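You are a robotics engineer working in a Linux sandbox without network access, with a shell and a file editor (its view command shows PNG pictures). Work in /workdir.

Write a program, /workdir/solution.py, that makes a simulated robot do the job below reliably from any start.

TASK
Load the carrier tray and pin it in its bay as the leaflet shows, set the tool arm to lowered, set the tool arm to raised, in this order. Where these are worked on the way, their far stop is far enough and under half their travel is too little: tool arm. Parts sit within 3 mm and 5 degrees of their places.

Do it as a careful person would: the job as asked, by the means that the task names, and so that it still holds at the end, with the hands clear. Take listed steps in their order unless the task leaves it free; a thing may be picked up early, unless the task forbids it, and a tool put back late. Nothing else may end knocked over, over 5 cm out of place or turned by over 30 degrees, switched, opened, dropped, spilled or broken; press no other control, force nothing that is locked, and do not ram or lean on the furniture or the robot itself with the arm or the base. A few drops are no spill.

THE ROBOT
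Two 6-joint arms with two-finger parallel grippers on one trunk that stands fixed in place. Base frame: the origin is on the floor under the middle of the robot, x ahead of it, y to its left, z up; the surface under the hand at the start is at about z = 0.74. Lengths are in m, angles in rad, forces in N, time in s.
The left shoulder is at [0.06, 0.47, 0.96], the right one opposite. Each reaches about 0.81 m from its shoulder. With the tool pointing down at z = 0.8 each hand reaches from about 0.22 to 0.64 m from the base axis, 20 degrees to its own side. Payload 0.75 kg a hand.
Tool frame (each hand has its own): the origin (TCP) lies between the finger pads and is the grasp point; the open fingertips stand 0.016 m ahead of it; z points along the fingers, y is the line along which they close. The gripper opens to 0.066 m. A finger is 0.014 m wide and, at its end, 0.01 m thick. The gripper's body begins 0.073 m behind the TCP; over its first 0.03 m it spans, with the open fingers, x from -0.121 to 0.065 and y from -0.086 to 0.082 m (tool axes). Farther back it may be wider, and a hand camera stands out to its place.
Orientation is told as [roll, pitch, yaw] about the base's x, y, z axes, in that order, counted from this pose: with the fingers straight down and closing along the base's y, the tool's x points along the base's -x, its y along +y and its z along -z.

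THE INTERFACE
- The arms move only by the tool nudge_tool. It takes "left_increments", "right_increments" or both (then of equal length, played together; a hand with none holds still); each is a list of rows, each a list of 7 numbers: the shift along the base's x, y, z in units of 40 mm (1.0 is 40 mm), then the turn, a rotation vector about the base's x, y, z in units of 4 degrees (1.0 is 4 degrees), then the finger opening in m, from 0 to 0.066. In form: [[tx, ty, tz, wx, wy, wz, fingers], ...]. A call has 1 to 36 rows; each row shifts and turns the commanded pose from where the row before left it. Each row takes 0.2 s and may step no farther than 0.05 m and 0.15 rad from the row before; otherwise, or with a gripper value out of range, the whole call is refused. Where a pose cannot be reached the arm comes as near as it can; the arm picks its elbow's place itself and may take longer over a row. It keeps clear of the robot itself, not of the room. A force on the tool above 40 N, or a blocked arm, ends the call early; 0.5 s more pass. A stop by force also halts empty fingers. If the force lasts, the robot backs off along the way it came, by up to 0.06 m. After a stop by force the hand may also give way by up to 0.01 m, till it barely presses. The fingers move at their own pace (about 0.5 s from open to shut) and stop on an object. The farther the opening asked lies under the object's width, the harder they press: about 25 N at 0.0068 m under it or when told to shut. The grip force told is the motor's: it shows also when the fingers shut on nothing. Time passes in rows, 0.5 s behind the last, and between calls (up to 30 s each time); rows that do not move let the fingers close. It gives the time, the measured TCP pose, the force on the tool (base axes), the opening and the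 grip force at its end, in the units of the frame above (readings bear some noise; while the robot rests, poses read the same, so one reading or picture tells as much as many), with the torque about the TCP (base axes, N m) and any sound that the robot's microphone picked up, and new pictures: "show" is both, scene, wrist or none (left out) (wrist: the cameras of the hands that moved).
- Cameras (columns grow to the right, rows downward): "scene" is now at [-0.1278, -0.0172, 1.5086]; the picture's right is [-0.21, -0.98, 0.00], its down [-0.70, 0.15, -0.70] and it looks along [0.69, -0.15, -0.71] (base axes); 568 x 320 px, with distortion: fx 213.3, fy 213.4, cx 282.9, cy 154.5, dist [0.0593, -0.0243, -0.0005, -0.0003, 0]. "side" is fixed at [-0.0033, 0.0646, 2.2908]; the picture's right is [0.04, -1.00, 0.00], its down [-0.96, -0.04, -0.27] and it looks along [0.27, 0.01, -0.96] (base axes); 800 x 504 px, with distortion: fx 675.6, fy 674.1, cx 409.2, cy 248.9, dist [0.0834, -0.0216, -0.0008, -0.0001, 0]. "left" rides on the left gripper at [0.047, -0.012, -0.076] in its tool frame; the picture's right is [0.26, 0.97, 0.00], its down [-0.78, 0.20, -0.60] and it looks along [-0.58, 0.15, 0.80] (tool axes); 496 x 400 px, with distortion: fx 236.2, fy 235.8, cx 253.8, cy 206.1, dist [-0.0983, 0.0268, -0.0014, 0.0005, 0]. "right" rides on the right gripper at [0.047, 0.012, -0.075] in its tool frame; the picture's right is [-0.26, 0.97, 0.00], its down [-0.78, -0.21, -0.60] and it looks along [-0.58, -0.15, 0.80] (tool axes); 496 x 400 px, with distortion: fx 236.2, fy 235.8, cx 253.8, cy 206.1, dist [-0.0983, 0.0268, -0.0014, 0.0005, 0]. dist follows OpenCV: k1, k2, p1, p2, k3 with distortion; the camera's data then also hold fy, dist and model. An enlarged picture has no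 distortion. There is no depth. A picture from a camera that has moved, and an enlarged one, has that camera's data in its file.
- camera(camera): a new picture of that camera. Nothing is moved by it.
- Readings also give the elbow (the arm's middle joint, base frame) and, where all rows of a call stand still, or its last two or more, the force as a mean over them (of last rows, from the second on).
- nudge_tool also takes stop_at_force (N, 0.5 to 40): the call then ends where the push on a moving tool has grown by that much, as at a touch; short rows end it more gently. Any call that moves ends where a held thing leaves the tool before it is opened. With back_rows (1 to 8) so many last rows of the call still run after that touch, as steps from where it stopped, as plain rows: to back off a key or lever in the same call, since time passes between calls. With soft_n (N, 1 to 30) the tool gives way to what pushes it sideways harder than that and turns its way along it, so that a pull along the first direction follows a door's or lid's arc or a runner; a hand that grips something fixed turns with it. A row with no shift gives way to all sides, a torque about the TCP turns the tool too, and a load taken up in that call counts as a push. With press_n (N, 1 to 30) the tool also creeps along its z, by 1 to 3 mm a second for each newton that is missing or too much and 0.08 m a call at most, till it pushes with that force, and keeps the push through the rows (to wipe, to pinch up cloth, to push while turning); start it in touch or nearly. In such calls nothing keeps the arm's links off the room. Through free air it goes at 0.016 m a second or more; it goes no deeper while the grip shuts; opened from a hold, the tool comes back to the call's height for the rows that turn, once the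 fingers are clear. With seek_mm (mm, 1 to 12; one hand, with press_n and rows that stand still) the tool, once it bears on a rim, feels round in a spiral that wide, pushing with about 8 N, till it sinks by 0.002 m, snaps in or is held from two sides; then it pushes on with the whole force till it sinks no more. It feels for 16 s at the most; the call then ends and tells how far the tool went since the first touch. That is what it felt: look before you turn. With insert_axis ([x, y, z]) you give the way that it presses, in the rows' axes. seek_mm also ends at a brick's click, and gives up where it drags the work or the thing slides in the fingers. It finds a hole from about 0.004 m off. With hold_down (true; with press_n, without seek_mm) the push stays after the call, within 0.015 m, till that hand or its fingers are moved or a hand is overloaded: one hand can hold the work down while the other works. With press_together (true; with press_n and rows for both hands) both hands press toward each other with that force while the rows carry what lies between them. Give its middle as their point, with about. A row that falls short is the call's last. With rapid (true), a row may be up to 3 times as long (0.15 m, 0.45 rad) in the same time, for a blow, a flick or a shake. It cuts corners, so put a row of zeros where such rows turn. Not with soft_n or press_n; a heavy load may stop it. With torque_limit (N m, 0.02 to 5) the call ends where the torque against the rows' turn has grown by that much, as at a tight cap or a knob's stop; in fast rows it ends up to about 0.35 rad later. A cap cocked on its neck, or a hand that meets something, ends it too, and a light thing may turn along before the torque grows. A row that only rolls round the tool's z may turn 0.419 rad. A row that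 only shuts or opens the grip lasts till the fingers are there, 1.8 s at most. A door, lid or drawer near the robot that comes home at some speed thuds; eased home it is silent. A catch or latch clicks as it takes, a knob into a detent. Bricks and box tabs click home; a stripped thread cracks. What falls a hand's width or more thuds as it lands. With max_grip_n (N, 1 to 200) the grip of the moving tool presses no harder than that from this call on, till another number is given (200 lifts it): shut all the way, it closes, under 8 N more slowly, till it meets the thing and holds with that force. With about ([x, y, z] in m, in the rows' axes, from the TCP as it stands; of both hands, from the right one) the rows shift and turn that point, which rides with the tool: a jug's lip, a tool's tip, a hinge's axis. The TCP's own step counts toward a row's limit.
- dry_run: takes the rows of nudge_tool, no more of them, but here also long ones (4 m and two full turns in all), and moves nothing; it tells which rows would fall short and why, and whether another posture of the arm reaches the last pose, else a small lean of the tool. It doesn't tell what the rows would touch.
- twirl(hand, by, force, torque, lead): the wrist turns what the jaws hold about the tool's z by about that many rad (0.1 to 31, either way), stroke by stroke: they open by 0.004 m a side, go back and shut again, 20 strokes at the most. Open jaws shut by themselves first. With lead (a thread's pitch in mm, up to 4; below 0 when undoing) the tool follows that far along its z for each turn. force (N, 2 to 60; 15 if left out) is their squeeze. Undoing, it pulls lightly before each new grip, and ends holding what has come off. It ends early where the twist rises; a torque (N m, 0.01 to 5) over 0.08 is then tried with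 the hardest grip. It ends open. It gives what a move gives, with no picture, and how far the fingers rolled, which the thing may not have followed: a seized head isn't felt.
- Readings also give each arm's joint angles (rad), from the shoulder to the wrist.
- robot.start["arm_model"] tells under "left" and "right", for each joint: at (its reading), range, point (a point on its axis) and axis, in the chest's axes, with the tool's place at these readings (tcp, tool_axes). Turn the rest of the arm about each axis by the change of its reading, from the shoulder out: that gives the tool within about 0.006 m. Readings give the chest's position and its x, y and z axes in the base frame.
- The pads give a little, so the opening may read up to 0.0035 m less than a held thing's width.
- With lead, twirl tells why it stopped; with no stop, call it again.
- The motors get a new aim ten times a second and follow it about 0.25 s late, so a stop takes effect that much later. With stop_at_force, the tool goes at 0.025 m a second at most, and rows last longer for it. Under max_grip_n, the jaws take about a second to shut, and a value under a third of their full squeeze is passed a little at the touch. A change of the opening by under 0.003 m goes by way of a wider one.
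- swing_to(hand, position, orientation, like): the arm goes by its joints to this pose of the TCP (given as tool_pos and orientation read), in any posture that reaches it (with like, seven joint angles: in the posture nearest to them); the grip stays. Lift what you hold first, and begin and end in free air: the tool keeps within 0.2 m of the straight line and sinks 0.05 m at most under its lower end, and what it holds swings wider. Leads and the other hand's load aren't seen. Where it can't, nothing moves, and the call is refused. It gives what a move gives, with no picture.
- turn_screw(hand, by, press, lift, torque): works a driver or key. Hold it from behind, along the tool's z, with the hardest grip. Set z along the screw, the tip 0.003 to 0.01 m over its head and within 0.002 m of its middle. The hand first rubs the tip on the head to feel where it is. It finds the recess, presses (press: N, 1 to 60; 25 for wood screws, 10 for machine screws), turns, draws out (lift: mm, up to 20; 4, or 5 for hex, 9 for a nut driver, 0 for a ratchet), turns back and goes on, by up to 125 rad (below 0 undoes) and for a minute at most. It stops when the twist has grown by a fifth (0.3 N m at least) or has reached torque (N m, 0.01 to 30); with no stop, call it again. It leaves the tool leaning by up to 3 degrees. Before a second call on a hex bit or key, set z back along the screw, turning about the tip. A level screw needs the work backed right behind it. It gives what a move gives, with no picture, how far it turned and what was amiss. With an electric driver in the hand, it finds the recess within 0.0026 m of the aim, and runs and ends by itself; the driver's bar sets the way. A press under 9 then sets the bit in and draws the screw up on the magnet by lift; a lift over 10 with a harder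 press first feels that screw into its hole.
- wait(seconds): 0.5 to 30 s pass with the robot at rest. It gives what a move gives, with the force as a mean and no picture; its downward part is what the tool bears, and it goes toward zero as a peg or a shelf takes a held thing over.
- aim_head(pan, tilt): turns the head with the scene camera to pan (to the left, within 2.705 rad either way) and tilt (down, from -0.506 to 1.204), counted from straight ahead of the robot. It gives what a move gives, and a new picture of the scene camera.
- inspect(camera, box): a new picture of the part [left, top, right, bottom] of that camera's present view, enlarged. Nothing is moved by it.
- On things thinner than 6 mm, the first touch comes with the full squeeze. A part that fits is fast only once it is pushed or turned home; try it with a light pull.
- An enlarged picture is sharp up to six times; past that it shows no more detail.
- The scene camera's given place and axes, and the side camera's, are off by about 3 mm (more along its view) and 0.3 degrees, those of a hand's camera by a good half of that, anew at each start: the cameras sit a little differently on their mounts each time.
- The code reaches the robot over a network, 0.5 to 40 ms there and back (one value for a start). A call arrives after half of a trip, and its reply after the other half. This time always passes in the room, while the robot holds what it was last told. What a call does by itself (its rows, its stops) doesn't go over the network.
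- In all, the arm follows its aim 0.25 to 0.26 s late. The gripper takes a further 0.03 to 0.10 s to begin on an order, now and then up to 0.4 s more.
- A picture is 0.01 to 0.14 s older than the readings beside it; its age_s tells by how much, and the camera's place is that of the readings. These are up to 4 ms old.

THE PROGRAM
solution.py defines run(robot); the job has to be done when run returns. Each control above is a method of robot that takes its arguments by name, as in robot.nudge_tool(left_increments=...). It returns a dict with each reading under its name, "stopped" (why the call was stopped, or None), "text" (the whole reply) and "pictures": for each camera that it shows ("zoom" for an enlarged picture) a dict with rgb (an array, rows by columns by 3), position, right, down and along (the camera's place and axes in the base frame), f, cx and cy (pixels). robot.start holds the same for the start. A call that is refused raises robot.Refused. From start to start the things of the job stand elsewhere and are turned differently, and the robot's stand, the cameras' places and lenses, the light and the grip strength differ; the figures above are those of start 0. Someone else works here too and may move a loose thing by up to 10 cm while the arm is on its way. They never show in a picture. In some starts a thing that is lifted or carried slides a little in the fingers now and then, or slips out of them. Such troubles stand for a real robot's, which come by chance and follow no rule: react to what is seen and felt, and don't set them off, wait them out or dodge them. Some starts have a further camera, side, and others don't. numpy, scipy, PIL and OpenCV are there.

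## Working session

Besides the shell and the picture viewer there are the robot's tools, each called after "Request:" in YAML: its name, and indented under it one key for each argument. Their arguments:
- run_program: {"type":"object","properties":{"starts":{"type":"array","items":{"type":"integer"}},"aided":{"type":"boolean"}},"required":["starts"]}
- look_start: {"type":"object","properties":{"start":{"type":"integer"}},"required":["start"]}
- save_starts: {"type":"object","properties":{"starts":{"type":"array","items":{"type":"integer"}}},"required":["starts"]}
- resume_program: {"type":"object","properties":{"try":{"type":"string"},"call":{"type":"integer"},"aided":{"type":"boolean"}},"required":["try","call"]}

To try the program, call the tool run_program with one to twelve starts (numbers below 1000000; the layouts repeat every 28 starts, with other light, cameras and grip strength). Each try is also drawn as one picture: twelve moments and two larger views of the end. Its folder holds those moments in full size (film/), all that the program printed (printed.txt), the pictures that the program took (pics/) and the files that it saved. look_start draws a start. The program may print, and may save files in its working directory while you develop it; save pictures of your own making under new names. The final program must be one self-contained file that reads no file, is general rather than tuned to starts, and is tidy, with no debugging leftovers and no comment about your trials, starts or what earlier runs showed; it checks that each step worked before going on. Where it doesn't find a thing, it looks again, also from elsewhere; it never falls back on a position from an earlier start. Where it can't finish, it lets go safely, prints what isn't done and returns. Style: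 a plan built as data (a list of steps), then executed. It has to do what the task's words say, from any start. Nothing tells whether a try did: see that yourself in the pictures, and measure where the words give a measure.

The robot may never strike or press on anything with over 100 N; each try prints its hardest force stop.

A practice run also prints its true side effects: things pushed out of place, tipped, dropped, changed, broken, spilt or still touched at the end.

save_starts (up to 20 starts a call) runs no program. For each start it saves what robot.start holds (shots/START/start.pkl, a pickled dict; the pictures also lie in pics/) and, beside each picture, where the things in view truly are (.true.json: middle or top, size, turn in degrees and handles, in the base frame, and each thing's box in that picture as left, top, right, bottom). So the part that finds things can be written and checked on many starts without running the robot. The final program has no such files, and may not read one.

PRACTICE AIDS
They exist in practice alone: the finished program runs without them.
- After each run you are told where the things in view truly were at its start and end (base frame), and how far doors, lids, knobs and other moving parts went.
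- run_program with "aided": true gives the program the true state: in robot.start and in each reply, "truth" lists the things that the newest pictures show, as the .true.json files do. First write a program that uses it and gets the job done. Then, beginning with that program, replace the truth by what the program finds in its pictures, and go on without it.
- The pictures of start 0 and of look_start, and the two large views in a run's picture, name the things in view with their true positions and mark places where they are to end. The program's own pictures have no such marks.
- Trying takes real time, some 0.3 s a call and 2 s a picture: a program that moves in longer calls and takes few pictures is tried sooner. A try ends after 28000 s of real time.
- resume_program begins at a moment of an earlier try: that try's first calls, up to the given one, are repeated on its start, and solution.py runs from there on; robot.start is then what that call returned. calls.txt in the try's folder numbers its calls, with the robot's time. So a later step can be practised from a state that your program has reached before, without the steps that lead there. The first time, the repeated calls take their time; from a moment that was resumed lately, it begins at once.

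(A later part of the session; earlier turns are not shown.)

```bash
cd /workdir; sed -n 288,370p src/g_job.py; cat src/e_room.py
```

```text
            match = max(rivals + [match], key=lambda other: other.score + rivalry * (other is match))
        if match.score < least:
            raise Trouble("the tray isn't where it was")
        room.move_tray(match.frame)

    def measure_hold(self, view, arm):
        """Finds how the load sits in the fingers, in which it may have sunk, tipped or turned. What can't be seen
        is taken to have stayed. Gives False if the load is in sight and still can't be made out."""
        kind, frame, axes = arm.load.kind, arm.tool @ arm.hold, arm.grip_axes
        if not arm.gripping:
            raise Trouble(f"the {kind.name} is no longer held as it was")
        view, tips = view.among(self.room.screens(arm.load)), pose(carry(arm.tool, (0, 0, 0.01)))
        fit = partial(view.fit, kind.shape, slack=IN_HAND, axes=axes)
        rivals = [(fit(shift(z=-sunk) @ frame, reaches=(4, 3, 2, 2)), 14 * sunk) for sunk in (0, 0.003, 0.006)]
        rivals += [(fit(pose(aside * axes[:, 0]) @ frame, reaches=(3, 2, 2), prior=frame), 0.02) for aside in (-MM, MM)]
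        match = max(rivals, key=lambda rival: rival[0].score - rival[1])[0]
        if match.score < 0.55:
            slips = [shift(z=-sunk) @ spin(axes[:, 1], angle * DEG)
                     for sunk in (0, 0.005, 0.01) for angle in both_ways(0, 4, 8, 13, 19)]
            slips += [spin(frame[:3, 2], angle * DEG) for angle in range(-90, 91, 6) if arm.grasp.swivels]
            slack = SWIVELLED if arm.grasp.swivels else ASKEW_IN_HAND
            other = view.settle(kind.shape, tips @ slips @ inverse(tips) @ frame, slack, axes)
            match = other if other.score > max(0.6, match.score + 0.15) else match
        if match.score > 0.5 and match.seen > 0.25:
            arm.hold = inverse(arm.tool) @ match.frame
        return match.score > 0.3 or match.seen < 0.5

    # -- taking and leaving

    @staticmethod
    def close_in(arm, start, goal):
        arm.go(start, goal, pace=0.005)
        arm.approach(goal, 0.005 * unit((goal - start)[:3, 3]), [(0, 0, 0.01)], 0.0014)

    def clasp(self, arm, grasp, thing):
        arm.grip(0.0, 0.0)
        arm.grasp = grasp
        if not arm.gripping:
            self.let_go(arm)
            raise Trouble(f"the fingers didn't close on the {thing.kind.name}")
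        arm.load, arm.hold = thing, inverse(arm.tool) @ thing.frame

    def take(self, hop):
        """Grips a thing after two looks at it. Gives False if it was found so far off that a new plan is needed."""
        room, arm, grasp, thing = self.room, hop.arm, hop.grasp, hop.thing
        self.travel(arm, arm.solve(thing.frame @ grasp.back()), grasp.opening)
        view, expected = arm.look(), thing.frame
        if thing is room.tray:
            self.measure_tray(view, arm)
        else:
            room.revise(view, thing.mark, 0.03, thing)
            thing = room.sighted(thing)
            if not thing:
                room.voids.append(hop.thing.middle)
                raise Trouble(f"the {hop.thing.kind.name} isn't where it was")
        if thing.kind is PIN:       # it looks the same from all sides, so its heading is kept
            thing.frame = thing.frame @ spin(EZ, heading(inverse(thing.frame) @ expected))
        if thing.off(expected) > 0.02 or np.isinf(efforts([arm], [thing.frame], [grasp], 0.0, room.obstacles(thing))).any():
            return False
        arm.go(thing.frame @ grasp.back(), thing.frame @ grasp.back(0.5))
        if thing is room.tray:
            self.measure_tray(arm.look(), arm)
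        else:
            self.measure_part(arm, thing)
        self.close_in(arm, thing.frame @ grasp.back(0.5), thing.frame @ grasp.frame)
        self.clasp(arm, grasp, thing)
        room.parts, thing.snug = [part for part in room.parts if part is not thing], False
        return True

    def let_go(self, arm, frame=None):
        """Opens the fingers and backs off. The load is left at this pose, or else where it hangs."""
        thing, grasp = arm.load, arm.grasp
        if thing and frame is None:
            frame = arm.tool @ arm.hold
        arm.relax()
        arm.load = None
        if thing is self.room.tray:
            self.room.move_tray(frame)
        elif thing and thing is not self.room.tool_arm:
            thing.frame = frame
            self.room.parts.append(thing)
        arm.release(grasp.opening)
        arm.go(arm.tool @ inverse(grasp.frame) @ grasp.back(), pace=0.007)


# ---------------------------------------------------------------- the things, and room to move among them

BENCH = 0.74
BENCH_FRONT = -0.3                              # along the bay's y
PLATE = 0.010                                   # the bay's plate over the bench
TRAY_TOP, TONGUE, SEAT, PIN_SEAT = 0.024, 0.010, 0.012, -0.009      # heights over the tray's foot
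BITE = 0.016                                    # from the tool's origin to its fingertips
STAND_OFF = 0.055                               # a grasp is looked at from this far back


def blocks(*spans):
    """Boxes from rows of (x0, x1, y0, y1, z0, z1) in mm, each as a frame and half its sizes."""
    return [(pose(span.mean(1)), (span[:, 1] - span[:, 0]) / 2) for span in np.reshape(spans, (-1, 3, 2)) * MM]


def placed(frame, boxes):
    return [(frame @ centre, half) for centre, half in boxes]


def solids_of(boxes):
    return [Solid(corners(-half, half)).at(centre) for centre, half in boxes]


def clearance(boxes, centres, radii):
    """The least distance between the boxes and each set of balls."""
    def nearest(points):
        beyond = (np.abs(points @ frames[:, axis, :3].T + frames[:, axis, 3]) - halves[:, axis] for axis in range(3))
        return np.sqrt(sum(np.maximum(part, 0) ** 2 for part in beyond).min(1))

    frames = np.array([inverse(centre) for centre, _ in boxes], np.float32)
    halves = np.array([half for _, half in boxes], np.float32)
    flat = centres.reshape(-1, 3).astype(np.float32)
    distances = np.concatenate([nearest(points) for points in np.array_split(flat, len(flat) // 2000 + 1)])
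    return (distances.reshape(centres.shape[:-1]) - radii).min(-1)


@dataclass(eq=False)
class Grasp:
    frame: np.ndarray       # the tool's pose in the thing's frame
    width: float            # the thing's width between the fingers
    opening: float
    cost: float
    fine: bool = False      # whether it is fit for putting the thing in its final place
    swivels: bool = False   # whether the thing may turn in the fingers about its upright
    retreat: np.ndarray = None      # the way off the thing, in its frame; straight back along the fingers if not given

    def back(self, share=1.0):
        """The tool's pose in the thing's frame, so far along the way off it."""
        return pose(share * (-STAND_OFF * self.frame[:3, 2] if self.retreat is None else self.retreat)) @ self.frame


def grasp_at(centre, closing, tilt, bite):
    """Fingertips so far past a point, closing along this heading; a positive tilt leans the hand to its camera's side."""
    return (pose(np.array(centre) * MM) @ spin(EZ, (closing - 90) * DEG) @ pose(rotation=POINTING_DOWN)
            @ spin(EY, -tilt * DEG) @ shift(z=bite * MM - BITE))


def both_ways(*angles):
    return sorted({sign * angle for angle in angles for sign in (1, -1)})


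def coil_grasps():
    """By the ring's faces or edges, the bar's ends or sides, and the end post. The flattest ones serve a lying coil."""
    for closing, tilt, bite in itertools.product((0, 180), both_ways(0, 15, 30, 45, 55, 65, 75, 85, 105), (9, 4, 1, -2)):
        if bite > 0 or abs(tilt) > 60:
            cost = min(abs(tilt - 10), 60) / 30 + (9 - bite) / 4 + (tilt < 0) + 3 * (bite < 0)
            yield Grasp(grasp_at((19.6, 0, 53.5), closing, tilt, bite), 0.0065, 0.022, cost, bite == 9 and 0 <= tilt <= 30)
    for closing, tilt in itertools.product((90, 270), both_ways(0, 15, 30, 45, 55, 65)):
        yield Grasp(grasp_at((19.6, 0, 53.5), closing, tilt, 7), 0.017, 0.034, 1.5 + abs(tilt - 10) / 30)
    for closing, tilt in itertools.product((0, 180), both_ways(20, 30, 40, 50, 60, 85, 100)):
        yield Grasp(grasp_at((0, 0, 6), closing, tilt, 1 if abs(tilt) > 60 else -1), 0.046, 0.06, 3.5)
    for side, end, tilt in itertools.product((1, -1), (1, -1), (30, 40, 50, 60)):
        if end < 0 or tilt > 30:
            yield Grasp(grasp_at((13 * end, 0, 7), 180 - 90 * side, -side * end * tilt, 0), 0.0076, 0.022, 3.0)
    for closing, tilt, height in itertools.product(range(0, 360, 15), both_ways(45, 50, 55, 62), (22, 31)):
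        frame = grasp_at((-19.6, 0, height), closing, tilt, 5)
        if frame[0, 2] > -0.25:
            yield Grasp(frame, 0.003, 0.018, 6.0, swivels=True)


def pin_grasps():
    """By the head of a standing pin, and by the head or the shaft of a lying one."""
    for closing, tilt in itertools.product(range(0, 360, 30), both_ways(0, 15, 30, 45)):
        yield Grasp(grasp_at((0, 0, 31), closing, tilt, 8), 0.02, 0.036, abs(tilt - 25) / 25, tilt >= 15)
    for closing, tilt in itertools.product((0, 180), both_ways(45, 55, 70, 90, 110)):
        yield Grasp(grasp_at((0, 0, 30), closing, tilt, 4), 0.02, 0.036, 1.5, tilt in (45, 55))
        yield Grasp(grasp_at((0, 0, 34), closing, tilt, 3), 0.02, 0.029, 3.0, tilt in (45, 55))
        if abs(tilt) > 60:
            yield Grasp(grasp_at((0, 0, 9), closing, tilt, 4), 0.0078, 0.02, 5.0)


def knob_grasps():
    for closing, tilt in itertools.product((90, 270), both_ways(0, 10, 20, 30, 40)):
        yield Grasp(grasp_at((0, -97, 23), closing, tilt, 9), 0.0295, 0.046, abs(tilt) / 20, True)


def sliding_grasps():
    """Grasps of the knob that can be left without rising into the tool arm's head."""
    for grasp, side in itertools.product(knob_grasps(), (1, -1)):
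        if side * grasp.frame[0, 2] < 0.01:
            yield replace(grasp, retreat=np.array([0.04 * side, 0, 0.01]))
    for closing, tilt in itertools.product((0, 180), (0, -10, -20, -30)):
        yield Grasp(grasp_at((0, -97, 25), closing, tilt, 7), 0.0175, 0.036, 0.5, True, retreat=np.array([0, -0.04, 0.02]))


def handle_grasps():
    for (centre, along), tilt, yaw, flip in itertools.product((((169.5, 0, 198), 90), ((140, -28.6, 198), 0)),
                                                              range(-90, 91, 15), (0, 20, -20, 40, -40), (0, np.pi)):
        frame = grasp_at(centre, along + 90, 0, 16) @ spin(EX, tilt * DEG) @ spin(EY, yaw * DEG) @ spin(EZ, flip)
        yield Grasp(frame @ shift(z=0.002), 0.0136, 0.036, abs(yaw) / 25 + (90 - abs(tilt)) / 90, True)


@dataclass(eq=False)
class Kind:
    name: str
    shape: Shape            # for measuring
    sketch: Shape           # fewer points, for searching
    boxes: list             # what it fills
    balls: list = ()        # (x, y, z, radius) in mm: what it fills while it is carried
    grasps: list = ()
    marks: list = ()        # points that tell whether it is in its place; the first lies in its most striking part
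    rests: list = ()        # the ways in which it can stand or lie on a level surface, each in all its headings
    colour: int = ANY       # of that part


def resting(mark, height, angle, step=6):
    """A thing that is tipped by an angle and raised by a height, in all headings round one of its points."""
    rest = shift(z=height * MM) @ spin(EX, angle * DEG)
    return spin(EZ, np.arange(0, 360, step) * DEG) @ pose(carry(rest, mark) * (-1, -1, 0)) @ rest


COIL_BALLS = [(x, 0, z, 7) for x in (-18, -6, 6, 18) for z in (7, 20, 35)] + [(19.6, 0, 56, 11)]
COIL_MARKS = np.array([(19.6, 0, 52.5), (-23, 0, 0), (23, 0, 0)]) * MM
RING = np.array([(19.6, y, z) for y in (-5.5, 5.5) for z in (47.5, 52.5, 57.5)] + [(19.6, y, 62) for y in (-3.9, 0, 3.9)]) * MM
COILS = {colour: Kind(f"{name} coil", coil_shape(colour, 2), coil_shape(colour, 5),
                      blocks((16, 23, -9, 9, 38, 67), (-23, 23, -4, 4, 0, 41)), COIL_BALLS, list(coil_grasps()), COIL_MARKS,
                      [resting(COIL_MARKS[0], *way) for way in ((0, 0), (3.8, 85), (3.8, -85))], colour)
         for colour, name in ((RED, "red"), (DARK, "black"), (BLUE, "blue"))}
PIN_MARKS = np.array([(0, 0, 31), (0, 0, 0)]) * MM
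PIN = Kind("pin", pin_shape(1.5), pin_shape(3), blocks((-10, 10, -10, 10, 19, 41), (-4, 4, -4, 4, 0, 19)),
           [(0, 0, 5, 5), (0, 0, 24, 12), (0, 0, 34, 12)], list(pin_grasps()), PIN_MARKS,
           [resting(PIN_MARKS[0], 0, 0, 360), resting(PIN_MARKS[0], 10, 90)], RED)
TRAY = Kind("tray", tray_shape(3.5), tray_shape(14),
            blocks((-9, 9, -112, -82, 10, 36), (-98, 98, -46, 46, 0, 24), (-18, 18, -160, -46, 0, 10)),
            [(x, y, 12, 12) for x in np.linspace(-88, 88, 9) for y in (-36, -12, 12, 36)]
            + [(x, y, 9, 9) for x in (-10, 10) for y in range(-152, -50, 20)], list(knob_grasps()),
            np.array([(0, -141.6, 0), (-98, 46, 0), (98, 46, 0)]) * MM)
HEAD = Kind("tool arm", head_shape(4), head_shape(10),
            blocks((102, 179, -38, 38, 189, 207), (-75, 104, -39, 39, 189, 205), (-67, 101, -35, 35, 182, 191),
                   (-40, 40, -29, 29, 203, 231), *((x + 14, x + 25, y - 5.5, y + 5.5, 163, 184) for x, y in POCKETS)),
            grasps=list(handle_grasps()), marks=[(0, 0, 0)])
BAY = Kind("bay", bay_shape(5), bay_shape(14),
           blocks((-119, 119, -248, 62, 0, 10), (-113, -99, -62, 58, 10, 23), (99, 113, -62, 58, 10, 23),
                  (-113, 113, 47, 58, 10, 23), (-113, -104, -80, -62, 10, 23), (104, 113, -80, -62, 10, 23),
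                  (-68, 68, 62, 160, 0, 18), (-207, -158, -233, -200, 0, 16)))
TOWER = blocks((-40, 40, 85, 130, 0, 370), (-46, 46, -40, 130, 298, 370), (-72, -46, -36, 36, 298, 370),
               (-22, 32, -22, 30, 203, 495))
RACK = Kind("rack", rack_shape(4), rack_shape(12), blocks((-70, 70, -68, 68, 0, 21)))
LEAFLET = Kind("leaflet", leaflet_shape(8), leaflet_shape(20), blocks((-212, 212, -3, 308, -70, 3)))
SURROUNDINGS = blocks((-75, 1500, -1500, 1500, 500, 740), (-300, 165, -600, 600, 500, 840), (-300, 60, -300, 300, 840, 1700),
                      (-30, 150, 380, 560, 840, 1010), (-30, 150, -560, -380, 840, 1010))
UNSURVEYED = blocks((0, 900, -900, 900, 740, 820))
BACK_OF_BENCH = blocks((-900, 900, 260, 900, 0, 700), (345, 900, 150, 260, 0, 135))


@dataclass(eq=False)
class Thing:
    kind: Kind
    frame: np.ndarray
    score: float = 1.0
    checked: bool = False       # whether a hand's camera has seen it
    snug: bool = False          # whether it sits in one of the tray's sockets

    @property
    def boxes(self):
        return placed(self.frame, self.kind.boxes)

    @property
    def corners(self):
        return np.vstack([carry(centre, corners(-half, half)) for centre, half in self.boxes])

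    def bounds(self, scale):
        """Its corners, spread out by this factor."""
        return self.middle + scale * (self.corners - self.middle)

    @property
    def mark(self):
        return carry(self.frame, self.kind.marks[0])

    @property
    def upright(self):
        return lean(self.frame) < 0.3

    @property
    def doubtful(self):
        return not self.checked and (self.score < 0.72 or not self.upright)

    def off(self, frame):
        """How far it lies from this pose."""
        return np.linalg.norm(carry(self.frame, self.kind.marks) - carry(frame, self.kind.marks), axis=1).max()

    @property
    def middle(self):
        return carry(self.frame, self.kind.shape.middle)


def carried(balls, frame):
    balls = np.array(balls, float) * MM
    return np.c_[carry(frame, balls[:, :3]), balls[:, 3]]


def strain(joints):
    """How awkward postures are; infinite for those out of range."""
    room = np.minimum(joints - LOWEST, HIGHEST - joints)
    costs = (np.maximum(1 - room / (0.3, 0.2, 0.4, 0.2, 0.35, 0.2), 0) ** 2).sum(-1) + 0.15 * np.abs(joints[..., 3])
    return np.where((room > 0).all(-1), costs, np.inf)


def efforts(arms, frames, grasps, lift, boxes=None):
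    """What it costs each arm to take or leave a thing at each pose by each grasp; infinite where it can't be done."""
    if len(frames) > 60:
        return np.concatenate([efforts(arms, frames[k:k + 60], grasps, lift, boxes) for k in range(0, len(frames), 60)], 1)
    tools = np.asarray(frames)[:, None, None] @ np.array([[grasp.back(share) for share in (0, 0.5, 1, 0)] for grasp in grasps])
    tools[:, :, -1, 2, 3] += lift
    table = []
    for arm in arms:
        joints = arm.solve(tools)
        costs = np.where(np.ptp(joints, axis=-2).max(-1) < 0.9, strain(joints).max(-1), np.inf)
        able = np.isfinite(costs)
        if boxes and able.any():
            openings = np.array([[grasp.opening] for grasp in grasps])[np.nonzero(able)[1]]
            gaps = clearance(boxes, *arm.balls(joints[able], openings)).min(-1)
            costs[able] += np.where(gaps > 0.0012, np.maximum(0.012 - gaps, 0) / 0.005, np.inf)
        table.append(costs + [grasp.cost / 2 for grasp in grasps])
    return np.array(table)


class Router:
    """Finds ways through the air for an arm with what it carries."""

    def __init__(self, arm, boxes, opening, extra=()):
        self.arm, self.boxes, self.opening, self.extra = arm, boxes, opening, extra

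    def gaps(self, path):
        return clearance(self.boxes, *self.arm.balls(np.asarray(path), self.opening, self.extra))

    def cost(self, path, least):
        """A way's length, plus a charge for passing low or near things; infinite if it comes nearer than the least."""
        steps = np.linalg.norm(np.diff(path, axis=0) * LEVERS, axis=1)
        if not steps.max() < 0.05:
            return np.inf
        centres, radii = self.arm.balls(path, self.opening, self.extra)
        gaps, height = clearance(self.boxes, centres, radii), (centres[..., 2] - radii).min(-1) - BENCH
        charge = 30 * np.maximum(1 - gaps / 0.03, 0) ** 2 + 4 * np.clip((0.095 - height) / 0.02, 0, 1)
        return np.inf if gaps.min() < least else steps @ (1 + charge[1:])

    def retreats(self, joints):
        tool = self.arm.frames(joints)[1]
        moves = [(0, 0, 0.04), (0, 0, 0.09), (0, 0, 0.16), (-0.07, 0, 0.015), (-0.08, 0, 0.08), (-0.16, 0, 0.08),
                 (0, 0.08, 0.03), (0, -0.08, 0.03), (-0.1, 0.12 * self.arm.side, 0.14), *np.outer((-0.06, -0.13), tool[:3, 2])]
        others = self.arm.solve(pose(np.array(moves)) @ tool)
        return [joints, *others[np.abs(others - joints).max(1) < 1.2]]

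    def by_joints(self, start, goal):
        """The cheapest way of a few legs, each straight in the joints, or None."""
        def length(a, b):
            return np.linalg.norm((b - a) * LEVERS)

        def leg(a, b):
            return np.linspace(a, b, int(length(a, b) / 0.007) + 2)

        def leg_cost(a, b):
            key = a.tobytes() + b.tobytes()
            if key not in known:
                known[key] = self.cost(leg(a, b), least)
            return known[key]

        if np.isnan([start, goal]).any():
            return None
        known, least = {}, min(0.004, self.gaps([start, goal]).min() - 0.001)
        hub = postures(self.arm.side, pose((0.27, 0.26 * self.arm.side, 0.98), POINTING_DOWN))
        hub[5] = (start[5] + goal[5]) / 2
        ways = [[start, a, *middle, b, goal]
                for a, b, middle in itertools.product(self.retreats(start), self.retreats(goal), ([], [hub]))]
        bounds = [leg_cost(*way[:2]) + sum(map(length, way[1:-2], way[2:-1])) + leg_cost(*way[-2:]) for way in ways]
        best, lowest = None, np.inf
        for k in np.argsort(bounds)[:80]:
            if bounds[k] + 0.1 < lowest:
                cost = sum(map(leg_cost, ways[k], ways[k][1:]))
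                best, lowest = (ways[k], cost) if cost < lowest else (best, lowest)
        return best and np.vstack([leg(a, b) for a, b in zip(best, best[1:])])

    def level(self, start, goal, hold):
        """The cheapest way that keeps the load level and at one height between two of its poses, or None."""
        def way(middle, angle, share):
            stops = np.array([(*start[:2, 3], 0), (*middle, share * angle), (*goal[:2, 3], angle)])
            counts = (np.linalg.norm(np.diff(stops, axis=0) * (1, 1, 0.2), axis=1) / 0.006).astype(int) + 2
            steps = np.vstack(list(map(np.linspace, stops, stops[1:], counts)))
            frames = pose(np.c_[steps[:, :2], np.full(len(steps), goal[2, 3])]) @ spin(EZ, heading(start) + steps[:, 2])
            return self.arm.solve(frames @ inverse(hold))

        short = heading(inverse(start) @ goal)
        angles, detours = (short, short - np.copysign(2 * np.pi, short)), grid((-0.12, 0.13), (-0.12, 0.13), 0.08)[:, :2]
        middles = [start[:2, 3], goal[:2, 3], *((start[:2, 3] + goal[:2, 3]) / 2 + detours)]
        ways = [way(*choice) for choice in itertools.product(middles, angles, (0, 0.5, 1))]
        costs = [self.cost(path, 0.003) if np.isfinite(strain(path)).all() else np.inf for path in ways]
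        return ways[np.argmin(costs)] if np.isfinite(min(costs)) else None

    def paced(self, path, fastest):
        """Picks a posture for each row, closer together near things and near the ends."""
        run = np.r_[0, np.linalg.norm(np.diff(path, axis=0) * LEVERS, axis=1).cumsum()]
        pace = np.minimum(0.008 + 0.5 * self.gaps(path).clip(0), 0.008 + 0.5 * np.minimum(run, run[-1] - run)).clip(0, fastest)
        rows = np.r_[0, (np.diff(run) / pace[1:]).cumsum()]
        marks = np.linspace(0, rows[-1], int(rows[-1]) + 2)[1:]
        return np.array([np.interp(marks, rows, column) for column in path.T]).T
```

```bash
cd /workdir; cat src/f_know.py
```

```text
# ---------------------------------------------------------------- what is known of the room

LEVEL = (0.02, 0.02, 0.003, 0.02, 0.02, 0.2)        # slack of a thing that stands on a known surface
FLAT = (0.02, 0.02, 0.0001, 0.002, 0.002, 0.2)
TILTED = (0.003, 0.003, 0.004, 0.06, 0.06, 0.0)
FREE = (0.03, 0.03, 0.03, 0.15, 0.15, 0.15)
NEAR = (0.004, 0.004, 0.004, 0.05, 0.05, 0.08)
STANDING, LYING = (0.01, 0.01, 0.004, 0.03, 0.03, 0.2), (0.01, 0.01, 0.0025, 0.07, 0.07, 0.2)
SOCKETED = (0.002, 0.002, 0.005, 0.08, 0.08, 0.05)
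BROAD, NARROW = (10, 8, 6, 4, 3, 2, 2), (5, 3, 2, 2)
HEAD_ERRORS = np.r_[[0.004] * 3, [0.006] * 3]
ARM_ERRORS = np.r_[0.025, 0.02, 0.02, [0.055] * 3, [0.008] * 3, [0.002] * 3, [0.0035] * 3]
RING_MARKS = [(x, y) for y in (195.6, 138.7) for x in (-119.0, -43.5, 32.2)]    # on the leaflet, pocket by pocket
TRAY_FOOT = MM * np.vstack([grid((-95, 96), (-43, 44), 9.5), grid((-15, 16), (-157, -45), 10)])
PINNED = shift(y=-0.1416, z=PIN_SEAT)      # the pin's pose in the tray's frame


def colour_at(view, points):
    layers = np.median(view.sample(view.layers, points), axis=0)
    return RED if layers[RED] > 0.2 else BLUE if layers[BLUE] > 0.25 else DARK


def seat(pocket, turned=False):
    """A coil's pose in a pocket, in the tray's frame."""
    return shift(*np.array(POCKETS[pocket]) * MM, SEAT) @ spin(EZ, np.pi * turned)


@dataclass
class Sighting:
    """A landmark as one of the cameras saw it."""
    eye: object
    state: np.ndarray       # what the camera's pose is reckoned from
    thing: Thing
    seen: np.ndarray        # the landmark's pose in the camera's frame
    weights: np.ndarray

    def misfit(self, errors, frame):
        expected, middle = inverse(self.eye.camera(self.state, errors)) @ frame, self.thing.kind.shape.middle
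        return self.weights @ np.r_[carry(expected, middle) - carry(self.seen, middle), turn_of(expected @ inverse(self.seen))]


class Room:
    def __init__(self, robot):
        self.head, self.arms = Head(robot), [Arm(robot, "left"), Arm(robot, "right")]
        self.bay = self.rack = self.leaflet = self.tool_arm = self.tray = None
        self.parts = []         # the coils and the pin
        self.order = []         # for each pocket, the kind of coil and its pose in the tray's frame
        self.voids = []         # places where a part was looked for in vain
        self.sightings, self.surveys = [], 0

    def things(self, without):
        return [thing for thing in (self.bay, self.rack, self.leaflet, self.tool_arm, self.tray, *self.parts)
                if thing and thing not in without]

    def boxes(self, *without):
        """All that an arm has to keep clear of."""
        fixed = SURROUNDINGS + placed(self.bay.frame, TOWER + BACK_OF_BENCH) + ([] if self.surveys else UNSURVEYED)
        return fixed + [box for thing in self.things(without) for box in thing.boxes]

    def obstacles(self, thing):
        """All that an arm has to keep clear of while it moves a thing."""
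        return self.boxes(thing, *(self.riders() if thing is self.tray else ()))

    def screens(self, *without):
        """All that may hide something from a camera. The bay's plate lies under the things and is left out."""
        solids = [solid.at(thing.frame) for thing in self.things(without)
                  for solid in thing.kind.shape.solids[thing is self.bay:]]
        return solids + (solids_of(placed(self.bay.frame, TOWER)) if self.bay else [])

    def on_surface(self, spots):
        """The spots, each set on top of what lies there: the bench, the bay's plate, the rack or the tray."""
        spots = np.c_[spots[:, :2], np.full(len(spots), BENCH)]
        for centre, half in (self.bay.boxes[0], self.rack.boxes[0], self.tray.boxes[1]):
            inside = (np.abs(carry(inverse(centre), spots)[:, :2]) < half[:2]).all(1)
            spots[inside, 2] = centre[2, 3] + half[2]
        return spots

    def rested(self, part):
        """The nearest pose in which a part would rest on what lies under it."""
        rest = max(part.kind.rests, key=lambda rest: rest[0, 2, :3] @ part.frame[2, :3])[0]
        levels = self.on_surface(part.middle + 0.006 * DIRECTIONS)[:, 2]
        level = levels[np.abs(levels + rest[2, 3] - part.frame[2, 3]).argmin()]
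        return shift(*part.mark[:2], level) @ spin(EZ, heading(part.frame)) @ rest

    def rests(self, view, kind, frame):
        """The poses in which a part that appears in this one neither floats over what lies under it nor reaches into it.
        One that juts out over the plate's edge stands higher than the spot under its mark."""
        sight = view.frame[:3, 3] - frame[:3, 3]
        for rest in (frame, pose(PLATE * sight / sight[2]) @ frame):
            feet = carry(rest, 0.6 * kind.marks[1:])
            if max((self.on_surface(feet) - feet)[:, 2].max(), (rest - self.rested(Thing(kind, rest)))[2, 3]) < 0.006:
                yield rest

    def riders(self):
        """The parts that are in the tray."""
        body = self.tray.boxes[1:2]
        return [part for part in self.parts if part.snug or clearance(body, part.frame[None, :3, 3], 0) < 0.002]

    def occupant(self, kind, local):
        frame = self.tray.frame @ local
        return next((part for part in self.parts if part.kind is kind and part.off(frame) < 0.003), None)

    def seated(self):
        """The coils that sit as the leaflet shows."""
        return [coil for coil in itertools.starmap(self.occupant, self.order) if coil]

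    def pinned(self):
        return self.occupant(PIN, PINNED)

    def loose(self):
        in_place = self.seated() + [self.pinned()]
        return [part for part in self.parts if part not in in_place]

    def move_tray(self, frame):
        for part in self.riders():
            part.frame = frame @ inverse(self.tray.frame) @ part.frame
        self.tray.frame = frame

    # -- the cameras' errors

    def note(self, eye, state, thing, match):
        camera = eye.camera(state, eye.errors)
        axes = np.kron(np.eye(2), camera[:3, :3].T)
        sight = np.r_[carry(inverse(camera) @ match.frame, thing.kind.shape.middle), 0, 0, 0]
        least = np.diag(np.repeat([0.0006, 0.0035], 3) ** 2) + 0.005 ** 2 * np.outer(sight, sight)
        weights = np.linalg.inv(np.linalg.cholesky(4 * axes @ match.doubt @ axes.T + least))
        self.sightings.append(Sighting(eye, state, thing, inverse(camera) @ match.frame, weights))

    def adjust(self):
        """Finds the errors of the arms and cameras, and the landmarks' places, that best explain all sightings."""
        eyes, landmarks = [self.head, *self.arms], list(dict.fromkeys(sighting.thing for sighting in self.sightings))
        scales = np.r_[HEAD_ERRORS, ARM_ERRORS, ARM_ERRORS, np.tile([0.05, 0.05, 0.2], len(landmarks))]

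        def unpack(values):
            *errors, moves = np.split(values * scales, (6, 21, 36))
            return dict(zip(eyes, errors)), {thing: thing.frame @ shift(x, y) @ spin(EZ, angle)
                                             for thing, (x, y, angle) in zip(landmarks, moves.reshape(-1, 3))}

        def misfits(values):
            errors, frames = unpack(values)
            return np.concatenate([values] + [each.misfit(errors[each.eye], frames[each.thing]) for each in self.sightings])

        start = np.r_[np.concatenate([eye.errors for eye in eyes]), np.zeros(3 * len(landmarks))] / scales
        errors, frames = unpack(least_squares(misfits, start, loss="soft_l1", f_scale=2.5, ftol=1e-3, max_nfev=12).x)
        for eye in eyes:
            eye.errors = errors[eye]
        for thing in landmarks:
            thing.frame = frames[thing]
        self.tool_arm.frame = levelled(self.bay.frame, self.tool_arm.frame[2, 3])

    # -- large things, by the scene camera

    def locate(self, kind, attitudes, spots):
        """Searches the overview for a thing and measures it in an enlarged picture. None if it isn't seen."""
        overview = self.head.overview
        frames = overview.search(kind.sketch, attitudes, spots, 1.0, 6, 0.03)
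        roughs = [overview.fit(kind.sketch, frame, LEVEL, (3, 2, 2)) for frame in frames]
        for rough in sorted(roughs, key=lambda match: -match.score)[:3]:
            thing = Thing(kind, rough.frame)
            view = self.head.look(thing.bounds(1.15)).among(self.screens(self.tray, *self.parts))
            match = view.fit(kind.shape, rough.frame, LEVEL, BROAD[2:])
            if match.score > 0.55 and match.seen > 0.5:
                thing.frame = match.frame
                return thing, view
        return None, None

    def landmark(self, kind, attitudes, spots):
        thing, view = self.locate(kind, attitudes, spots)
        if thing:
            self.note(self.head, self.head.told, thing, view.fit(kind.shape, thing.frame, FREE, NARROW))
            thing.frame = levelled(thing.frame, BENCH)
        return thing

    def find_fixtures(self):
        self.bay = self.bay or self.landmark(BAY, spin(EZ, np.arange(-110, -69, 5) * DEG),
                                             grid((0.35, 0.75), (-0.35, 0.35), 0.005, BENCH))
        if not self.bay:
            raise Trouble("the bay isn't in sight")
        self.rack = self.rack or self.landmark(RACK, spin(EZ, heading(self.bay.frame) + np.arange(-10, 11, 5) * DEG),
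                                               grid((0.22, 0.7), (-0.6, 0.6), 0.004, BENCH))
        self.tool_arm = Thing(HEAD, self.bay.frame)
        if not self.rack:
            raise Trouble("the rack isn't in sight")

    def read_leaflet(self):
        attitudes = spin(EZ, np.arange(-126, -53, 4) * DEG) @ spin(EX, 60 * DEG)
        self.leaflet, view = self.locate(LEAFLET, attitudes, grid((0.45, 0.85), (-0.65, 0.65), 0.006, BENCH))
        if not self.leaflet:
            raise Trouble("the leaflet isn't in sight")

        def patch(x, y):
            return carry(self.leaflet.frame, np.array([(x + a, y + b, 0) for a in (-3, 0, 3) for b in (-14, -12, 12, 14)]) * MM)

        order = []
        for pocket, (x, y) in enumerate(RING_MARKS):
            ends = [patch(x, y), patch(x - 49, y)]
            lights = [np.median(view.sample(view.layers[..., BRIGHT], end)) for end in ends]
            if abs(lights[0] - lights[1]) < 0.2:
                raise Trouble("a ring on the leaflet can't be made out")
            turned = lights[1] < lights[0]
            order.append((COILS[colour_at(view, ends[int(turned)])], seat(pocket, turned)))
        self.order = order

    def before_bay(self, frame):
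        """Whether the tray in this pose lies in line with the bay's guides."""
        local = inverse(self.bay.frame) @ frame
        return abs(local[0, 3]) < 0.012 and -0.15 < local[1, 3] < 0.012 and abs(heading(local)) < 8 * DEG

    def under_tray(self, frame):
        """The height of what lies under each point of the tray's foot."""
        foot, heights = carry(frame, TRAY_FOOT), np.full(len(TRAY_FOOT), BENCH)
        for centre, half in self.bay.boxes[:1] if self.before_bay(frame) else self.bay.boxes + self.rack.boxes:
            over = (np.abs(carry(inverse(centre), foot)) < half)[:, :2].all(1)
            heights = np.maximum(heights, over * (centre[2, 3] + half[2]))
        return heights

    def tray_rest(self, frame):
        """The tray's pose made level, unless it lies tilted over some edge, and the further slack that this leaves."""
        heights = self.under_tray(frame)
        level = heights[np.linalg.norm(TRAY_FOOT, axis=1) < 0.025].min()
        return (levelled(frame, level), np.zeros(6)) if heights.max() < level + MM else (frame, np.array(TILTED))

    def find_tray(self):
        spots = grid((0.2, 0.72), (-0.6, 0.7), 0.007, BENCH + 0.003)
        overview = self.head.overview
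        cream = cv2.dilate(overview.stands_out(CREAM, 61), np.ones((5, 5)))
        spots = spots[overview.sample(cream, spots + TRAY_TOP * EZ) > 0.12]
        tray, view = self.locate(TRAY, spin(EZ, np.arange(0, 360, 6) * DEG), spots)
        if not tray:
            raise Trouble("the tray isn't in sight")
        rest, slack = self.tray_rest(tray.frame)
        frame = view.fit(TRAY.shape, tray.frame, slack + FLAT, BROAD[2:], rest).frame
        self.tray = self.tray or Thing(TRAY, frame)
        self.move_tray(self.tray_rest(frame)[0])
        return view

    # -- coils and pin

    @staticmethod
    def judged(view, kind, match, expected, known=False):
        """The part that a match stands for. A coil counts for nothing if its ring has another colour."""
        ring = carry(match.frame, RING)
        ring = ring[view.holds(view.project(ring)) & ~hidden(view.solids, ring, view.frame[:3, 3])]
        right = kind is PIN or (colour_at(view, ring) == kind.colour if len(ring) > 3 else known)
        askew = np.linalg.norm(match.frame[2, :3] - expected[2, :3])
        return Thing(kind, match.frame, right * match.score * min(1.0, match.seen / 0.45) - 0.3 * max(askew - 0.05, 0))

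    def identify(self, view, kind, frame, slack):
        """Fits a part near this pose."""
        match = view.fit(kind.sketch, frame, slack, (5, 4, 3))
        if match.score > 0.4:
            match = view.fit(kind.shape, match.frame, slack, (3, 2, 2), frame)
        return self.judged(view, kind, match, frame)

    def find_again(self, view, part):
        """Fits a known part, from many poses round its own if need be."""
        view, slack = view.among(self.screens(part)), STANDING if part.upright else LYING
        prior = part.frame if part.snug else self.rested(part)
        match = view.fit(part.kind.shape, part.frame, slack, BROAD[2:], prior)
        if match.score < 0.62 and match.seen > 0.3:
            match = view.settle(part.kind.shape, [match.frame, part.frame, prior], slack, level_axes(view.frame[:3, 0]), prior)
        return self.judged(view, part.kind, match, prior, known=True)

    def snap(self, part, local):
        """If a part is seen in the socket at this pose in the tray's frame, it takes the socket's pose."""
        frame, middle = self.tray.frame @ local, part.kind.shape.middle
        part.snug = bool((np.abs(carry(inverse(frame) @ part.frame, middle) - middle) < (0.0035, 0.0035, 0.004)).all())
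        part.frame = frame if part.snug else part.frame
        return part

    def candidates(self, view, spots):
        """All that looks like a coil or the pin, over these spots or in the tray's pockets."""
        spots, found = self.on_surface(spots), []
        spots = spots[view.holds(view.project(spots), -20)]
        if not len(spots):
            return found
        view = view.among(self.screens(*self.parts))
        scale = view.focal[0] / np.linalg.norm(np.median(spots, axis=0) - view.frame[:3, 3]) * MM       # pixels a mm
        for kind in (*COILS.values(), PIN):
            striking = cv2.dilate(view.stands_out(kind.colour, int(35 * scale) | 1), np.ones((int(4 * scale) | 1,) * 2))
            for attitudes in kind.rests:
                likely = spots[view.sample(striking, spots + carry(attitudes[0], kind.marks[0])) > 0.3]
                slack = STANDING if lean(attitudes[0]) < 0.1 else LYING
                frames = view.search(kind.sketch, attitudes, likely, 1.7 * scale, 10 if kind.colour == DARK else 5, 0.012)
                found += [self.identify(view, kind, rest, slack) for frame in frames for rest in self.rests(view, kind, frame)]
        seats = itertools.starmap(seat, itertools.product(range(len(POCKETS)), (False, True)))
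        for kind, local in [*itertools.product(COILS.values(), seats), (PIN, PINNED)]:
            frame = self.tray.frame @ local
            if np.linalg.norm((spots - carry(frame, kind.marks[0]))[:, :2], axis=1).min() < 0.005:
                found.append(self.snap(self.identify(view, kind, frame, SOCKETED), local))
        return found

    def lacking(self, parts):
        """The kinds of part that the job needs beyond these."""
        needed = [kind for kind, _ in self.order] + [PIN]
        known = [part.kind for part in parts] + [arm.load.kind for arm in self.arms if arm.load]
        return [kind for kind in dict.fromkeys(needed) if known.count(kind) < needed.count(kind)]

    def adopt(self, found, eye, kept=()):
        """Takes the best finds for the parts, leaving out those that merely read the same edges in another way."""
        def merit(part):
            voids = sum(np.linalg.norm(part.middle - void) < 0.012 for void in self.voids)
            return part.score + 0.1 * part.upright + 0.1 * part.snug + 0.2 * part.checked - 0.1 * voids * part.doubtful

        self.parts = list(kept)
        for part in sorted(found, key=merit, reverse=True):
            if merit(part) < 0.55 or (part.kind not in self.lacking(self.parts) and part.score < 0.8):
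                continue
            points = carry(part.frame, part.kind.sketch.outline(carry(inverse(part.frame), eye))[0])
            solids = solids_of([(centre, half + 0.0015) for other in self.parts for centre, half in other.boxes])
            if hidden(solids, eye + 1.3 * (points - eye), eye).mean() < 0.45:
                self.parts.append(part)

    def unchanged(self, view, part):
        """Whether a picture leaves it likely that a part is still where it was."""
        match = view.among(self.screens(part)).fit(part.kind.shape, part.frame, NEAR, NARROW)
        confirmed = match.score > 0.55 - 0.15 * part.snug and part.off(match.frame) < 0.007
        return part.score > 0 and (confirmed or match.seen < 0.25)

    def survey(self):
        """Finds the tray and the parts with the scene camera, tile by tile. The arms have to be out of its way."""
        @cache
        def view_of(tile):
            within = spots[tiles == tile]
            return self.head.look(corners(within.min(0) - (0.03, 0.03, 0), within.max(0) + (0.03, 0.03, 0.06)))

        self.find_tray()
        spots = grid((0.18, 0.74), (-0.66, 0.62), 0.0025, BENCH)
        local = carry(inverse(self.bay.frame), spots)
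        spots = spots[(local[:, 1] > BENCH_FRONT) & (local[:, 1] < 0.16)]
        tiles = np.floor((spots[:, :2] - spots[:, :2].min(0)) / (0.24, 0.33)) @ (100, 1)
        self.parts = [part for part in self.parts
                      if self.unchanged(view_of(tiles[np.linalg.norm(spots - part.mark, axis=1).argmin()]), part)]
        if self.lacking(self.parts):
            found = [part for tile in np.unique(tiles) for part in self.candidates(view_of(tile), spots[tiles == tile])]
            self.adopt(found + [part for part in self.parts if part.checked], self.head.told[:3, 3])
        self.surveys += 1

    def revise(self, view, point, radius, sought=None):
        """Takes the parts round a point from a picture of a hand's camera. Of the old ones only the sought one is given up."""
        spots = point + grid((-radius, radius), (-radius, radius), 0.0025)
        spots = spots[np.linalg.norm(spots - point, axis=1) < radius]
        found = [part for part in self.candidates(view, spots) if part.score > 0.58]
        inside = [part for part in self.parts
                  if part is sought or (np.linalg.norm((part.mark - point)[:2]) < radius and not part.snug)]
        for part in inside:
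            again = self.find_again(view, part)
            found += [again] if again.score > (0.47 if part.checked or part.score > 0.7 else 0.6) else []
        for part in found:
            part.checked = True
        self.adopt(found, view.frame[:3, 3], [part for part in self.parts if part not in inside])
        for part in inside:
            replaced = any(np.linalg.norm(other.middle - part.middle) < 0.02 for other in self.parts)
            if part is not sought and part.kind in self.lacking(self.parts) and not replaced:
                self.parts.append(part)

    def sighted(self, part):
        """What a hand's camera has found of this part's kind near its place, or None."""
        finds = [other for other in self.parts
                 if other.kind is part.kind and other.checked and np.linalg.norm(other.middle - part.middle) < 0.05]
        return min(finds, key=lambda other: other.off(part.frame), default=None)

    # -- places to be

    def viewpoints(self, arm, point, distances):
        """The postures from which an arm's camera has a clear sight of a point."""
        attitudes = np.array([spin(EZ, yaw * DEG) @ pose(rotation=POINTING_DOWN) @ spin(EY, tilt * DEG) @ spin(EX, roll * DEG)
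                              for yaw in range(0, 360, 30) for tilt in (-15, 5, 25, 45) for roll in (-25, 0, 25)])
        sights = [carry(arm.mount, (0, -0.12 * far, far)) for far in distances]
        joints = arm.solve(np.vstack([pose(point) @ attitudes @ pose(-sight) for sight in sights]))
        joints = joints[strain(joints) < 0.8]
        joints = joints[clearance(self.boxes(), *arm.balls(joints, WIDE)) > 0.015]
        solids = solids_of(placed(self.bay.frame, TOWER) + self.tool_arm.boxes + self.leaflet.boxes)
        return joints[~hidden(solids, arm.camera(joints, arm.errors)[:, :3, 3], point)]

    def free_places(self, thing, avoid):
        """Poses on the bench or the bay's plate where there is room for a thing: upright, or lying if it lies now."""
        spots = self.on_surface(carry(self.bay.frame, grid((-0.48, 0.49), (-0.25, 0.0), 0.04)))
        attitudes = [spin(EZ, np.arange(0, 360, 30) * DEG)]
        attitudes += [rest[::5] for rest in thing.kind.rests[1:] if rest[0, 2, :3] @ thing.frame[2, :3] > 0.8]
        spots = spots[spots[:, 2] < BENCH + 1.5 * PLATE]
        frames = (pose(spots)[:, None] @ np.vstack(attitudes)).reshape(-1, 4, 4)
        levels = spots[:, 2:].repeat(sum(map(len, attitudes)), 0)
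        balls = carried(thing.kind.balls, np.eye(4))
        centres = balls[:, :3] @ frames[:, :3, :3].swapaxes(1, 2) + frames[:, None, :3, 3]
        free = clearance(self.boxes(thing, *self.riders()) + list(avoid), centres + 0.016 * EZ, balls[:, 3]) > 0.009
        for aside in corners((-0.022, -0.022), (0.022, 0.022)):
            probes = centres.reshape(-1, 3) + (*aside, 0)
            level = self.on_surface(probes)[:, 2] - 10 * (carry(inverse(self.bay.frame), probes)[:, 1] < BENCH_FRONT)
            free &= (np.abs(level.reshape(len(frames), -1) - levels) < 0.003).all(1)
        others = [box for part in self.parts if part is not thing for box in part.boxes]
        return frames[free & (clearance(others, centres, balls[:, 3]) > 0.025 if others else True)]
```

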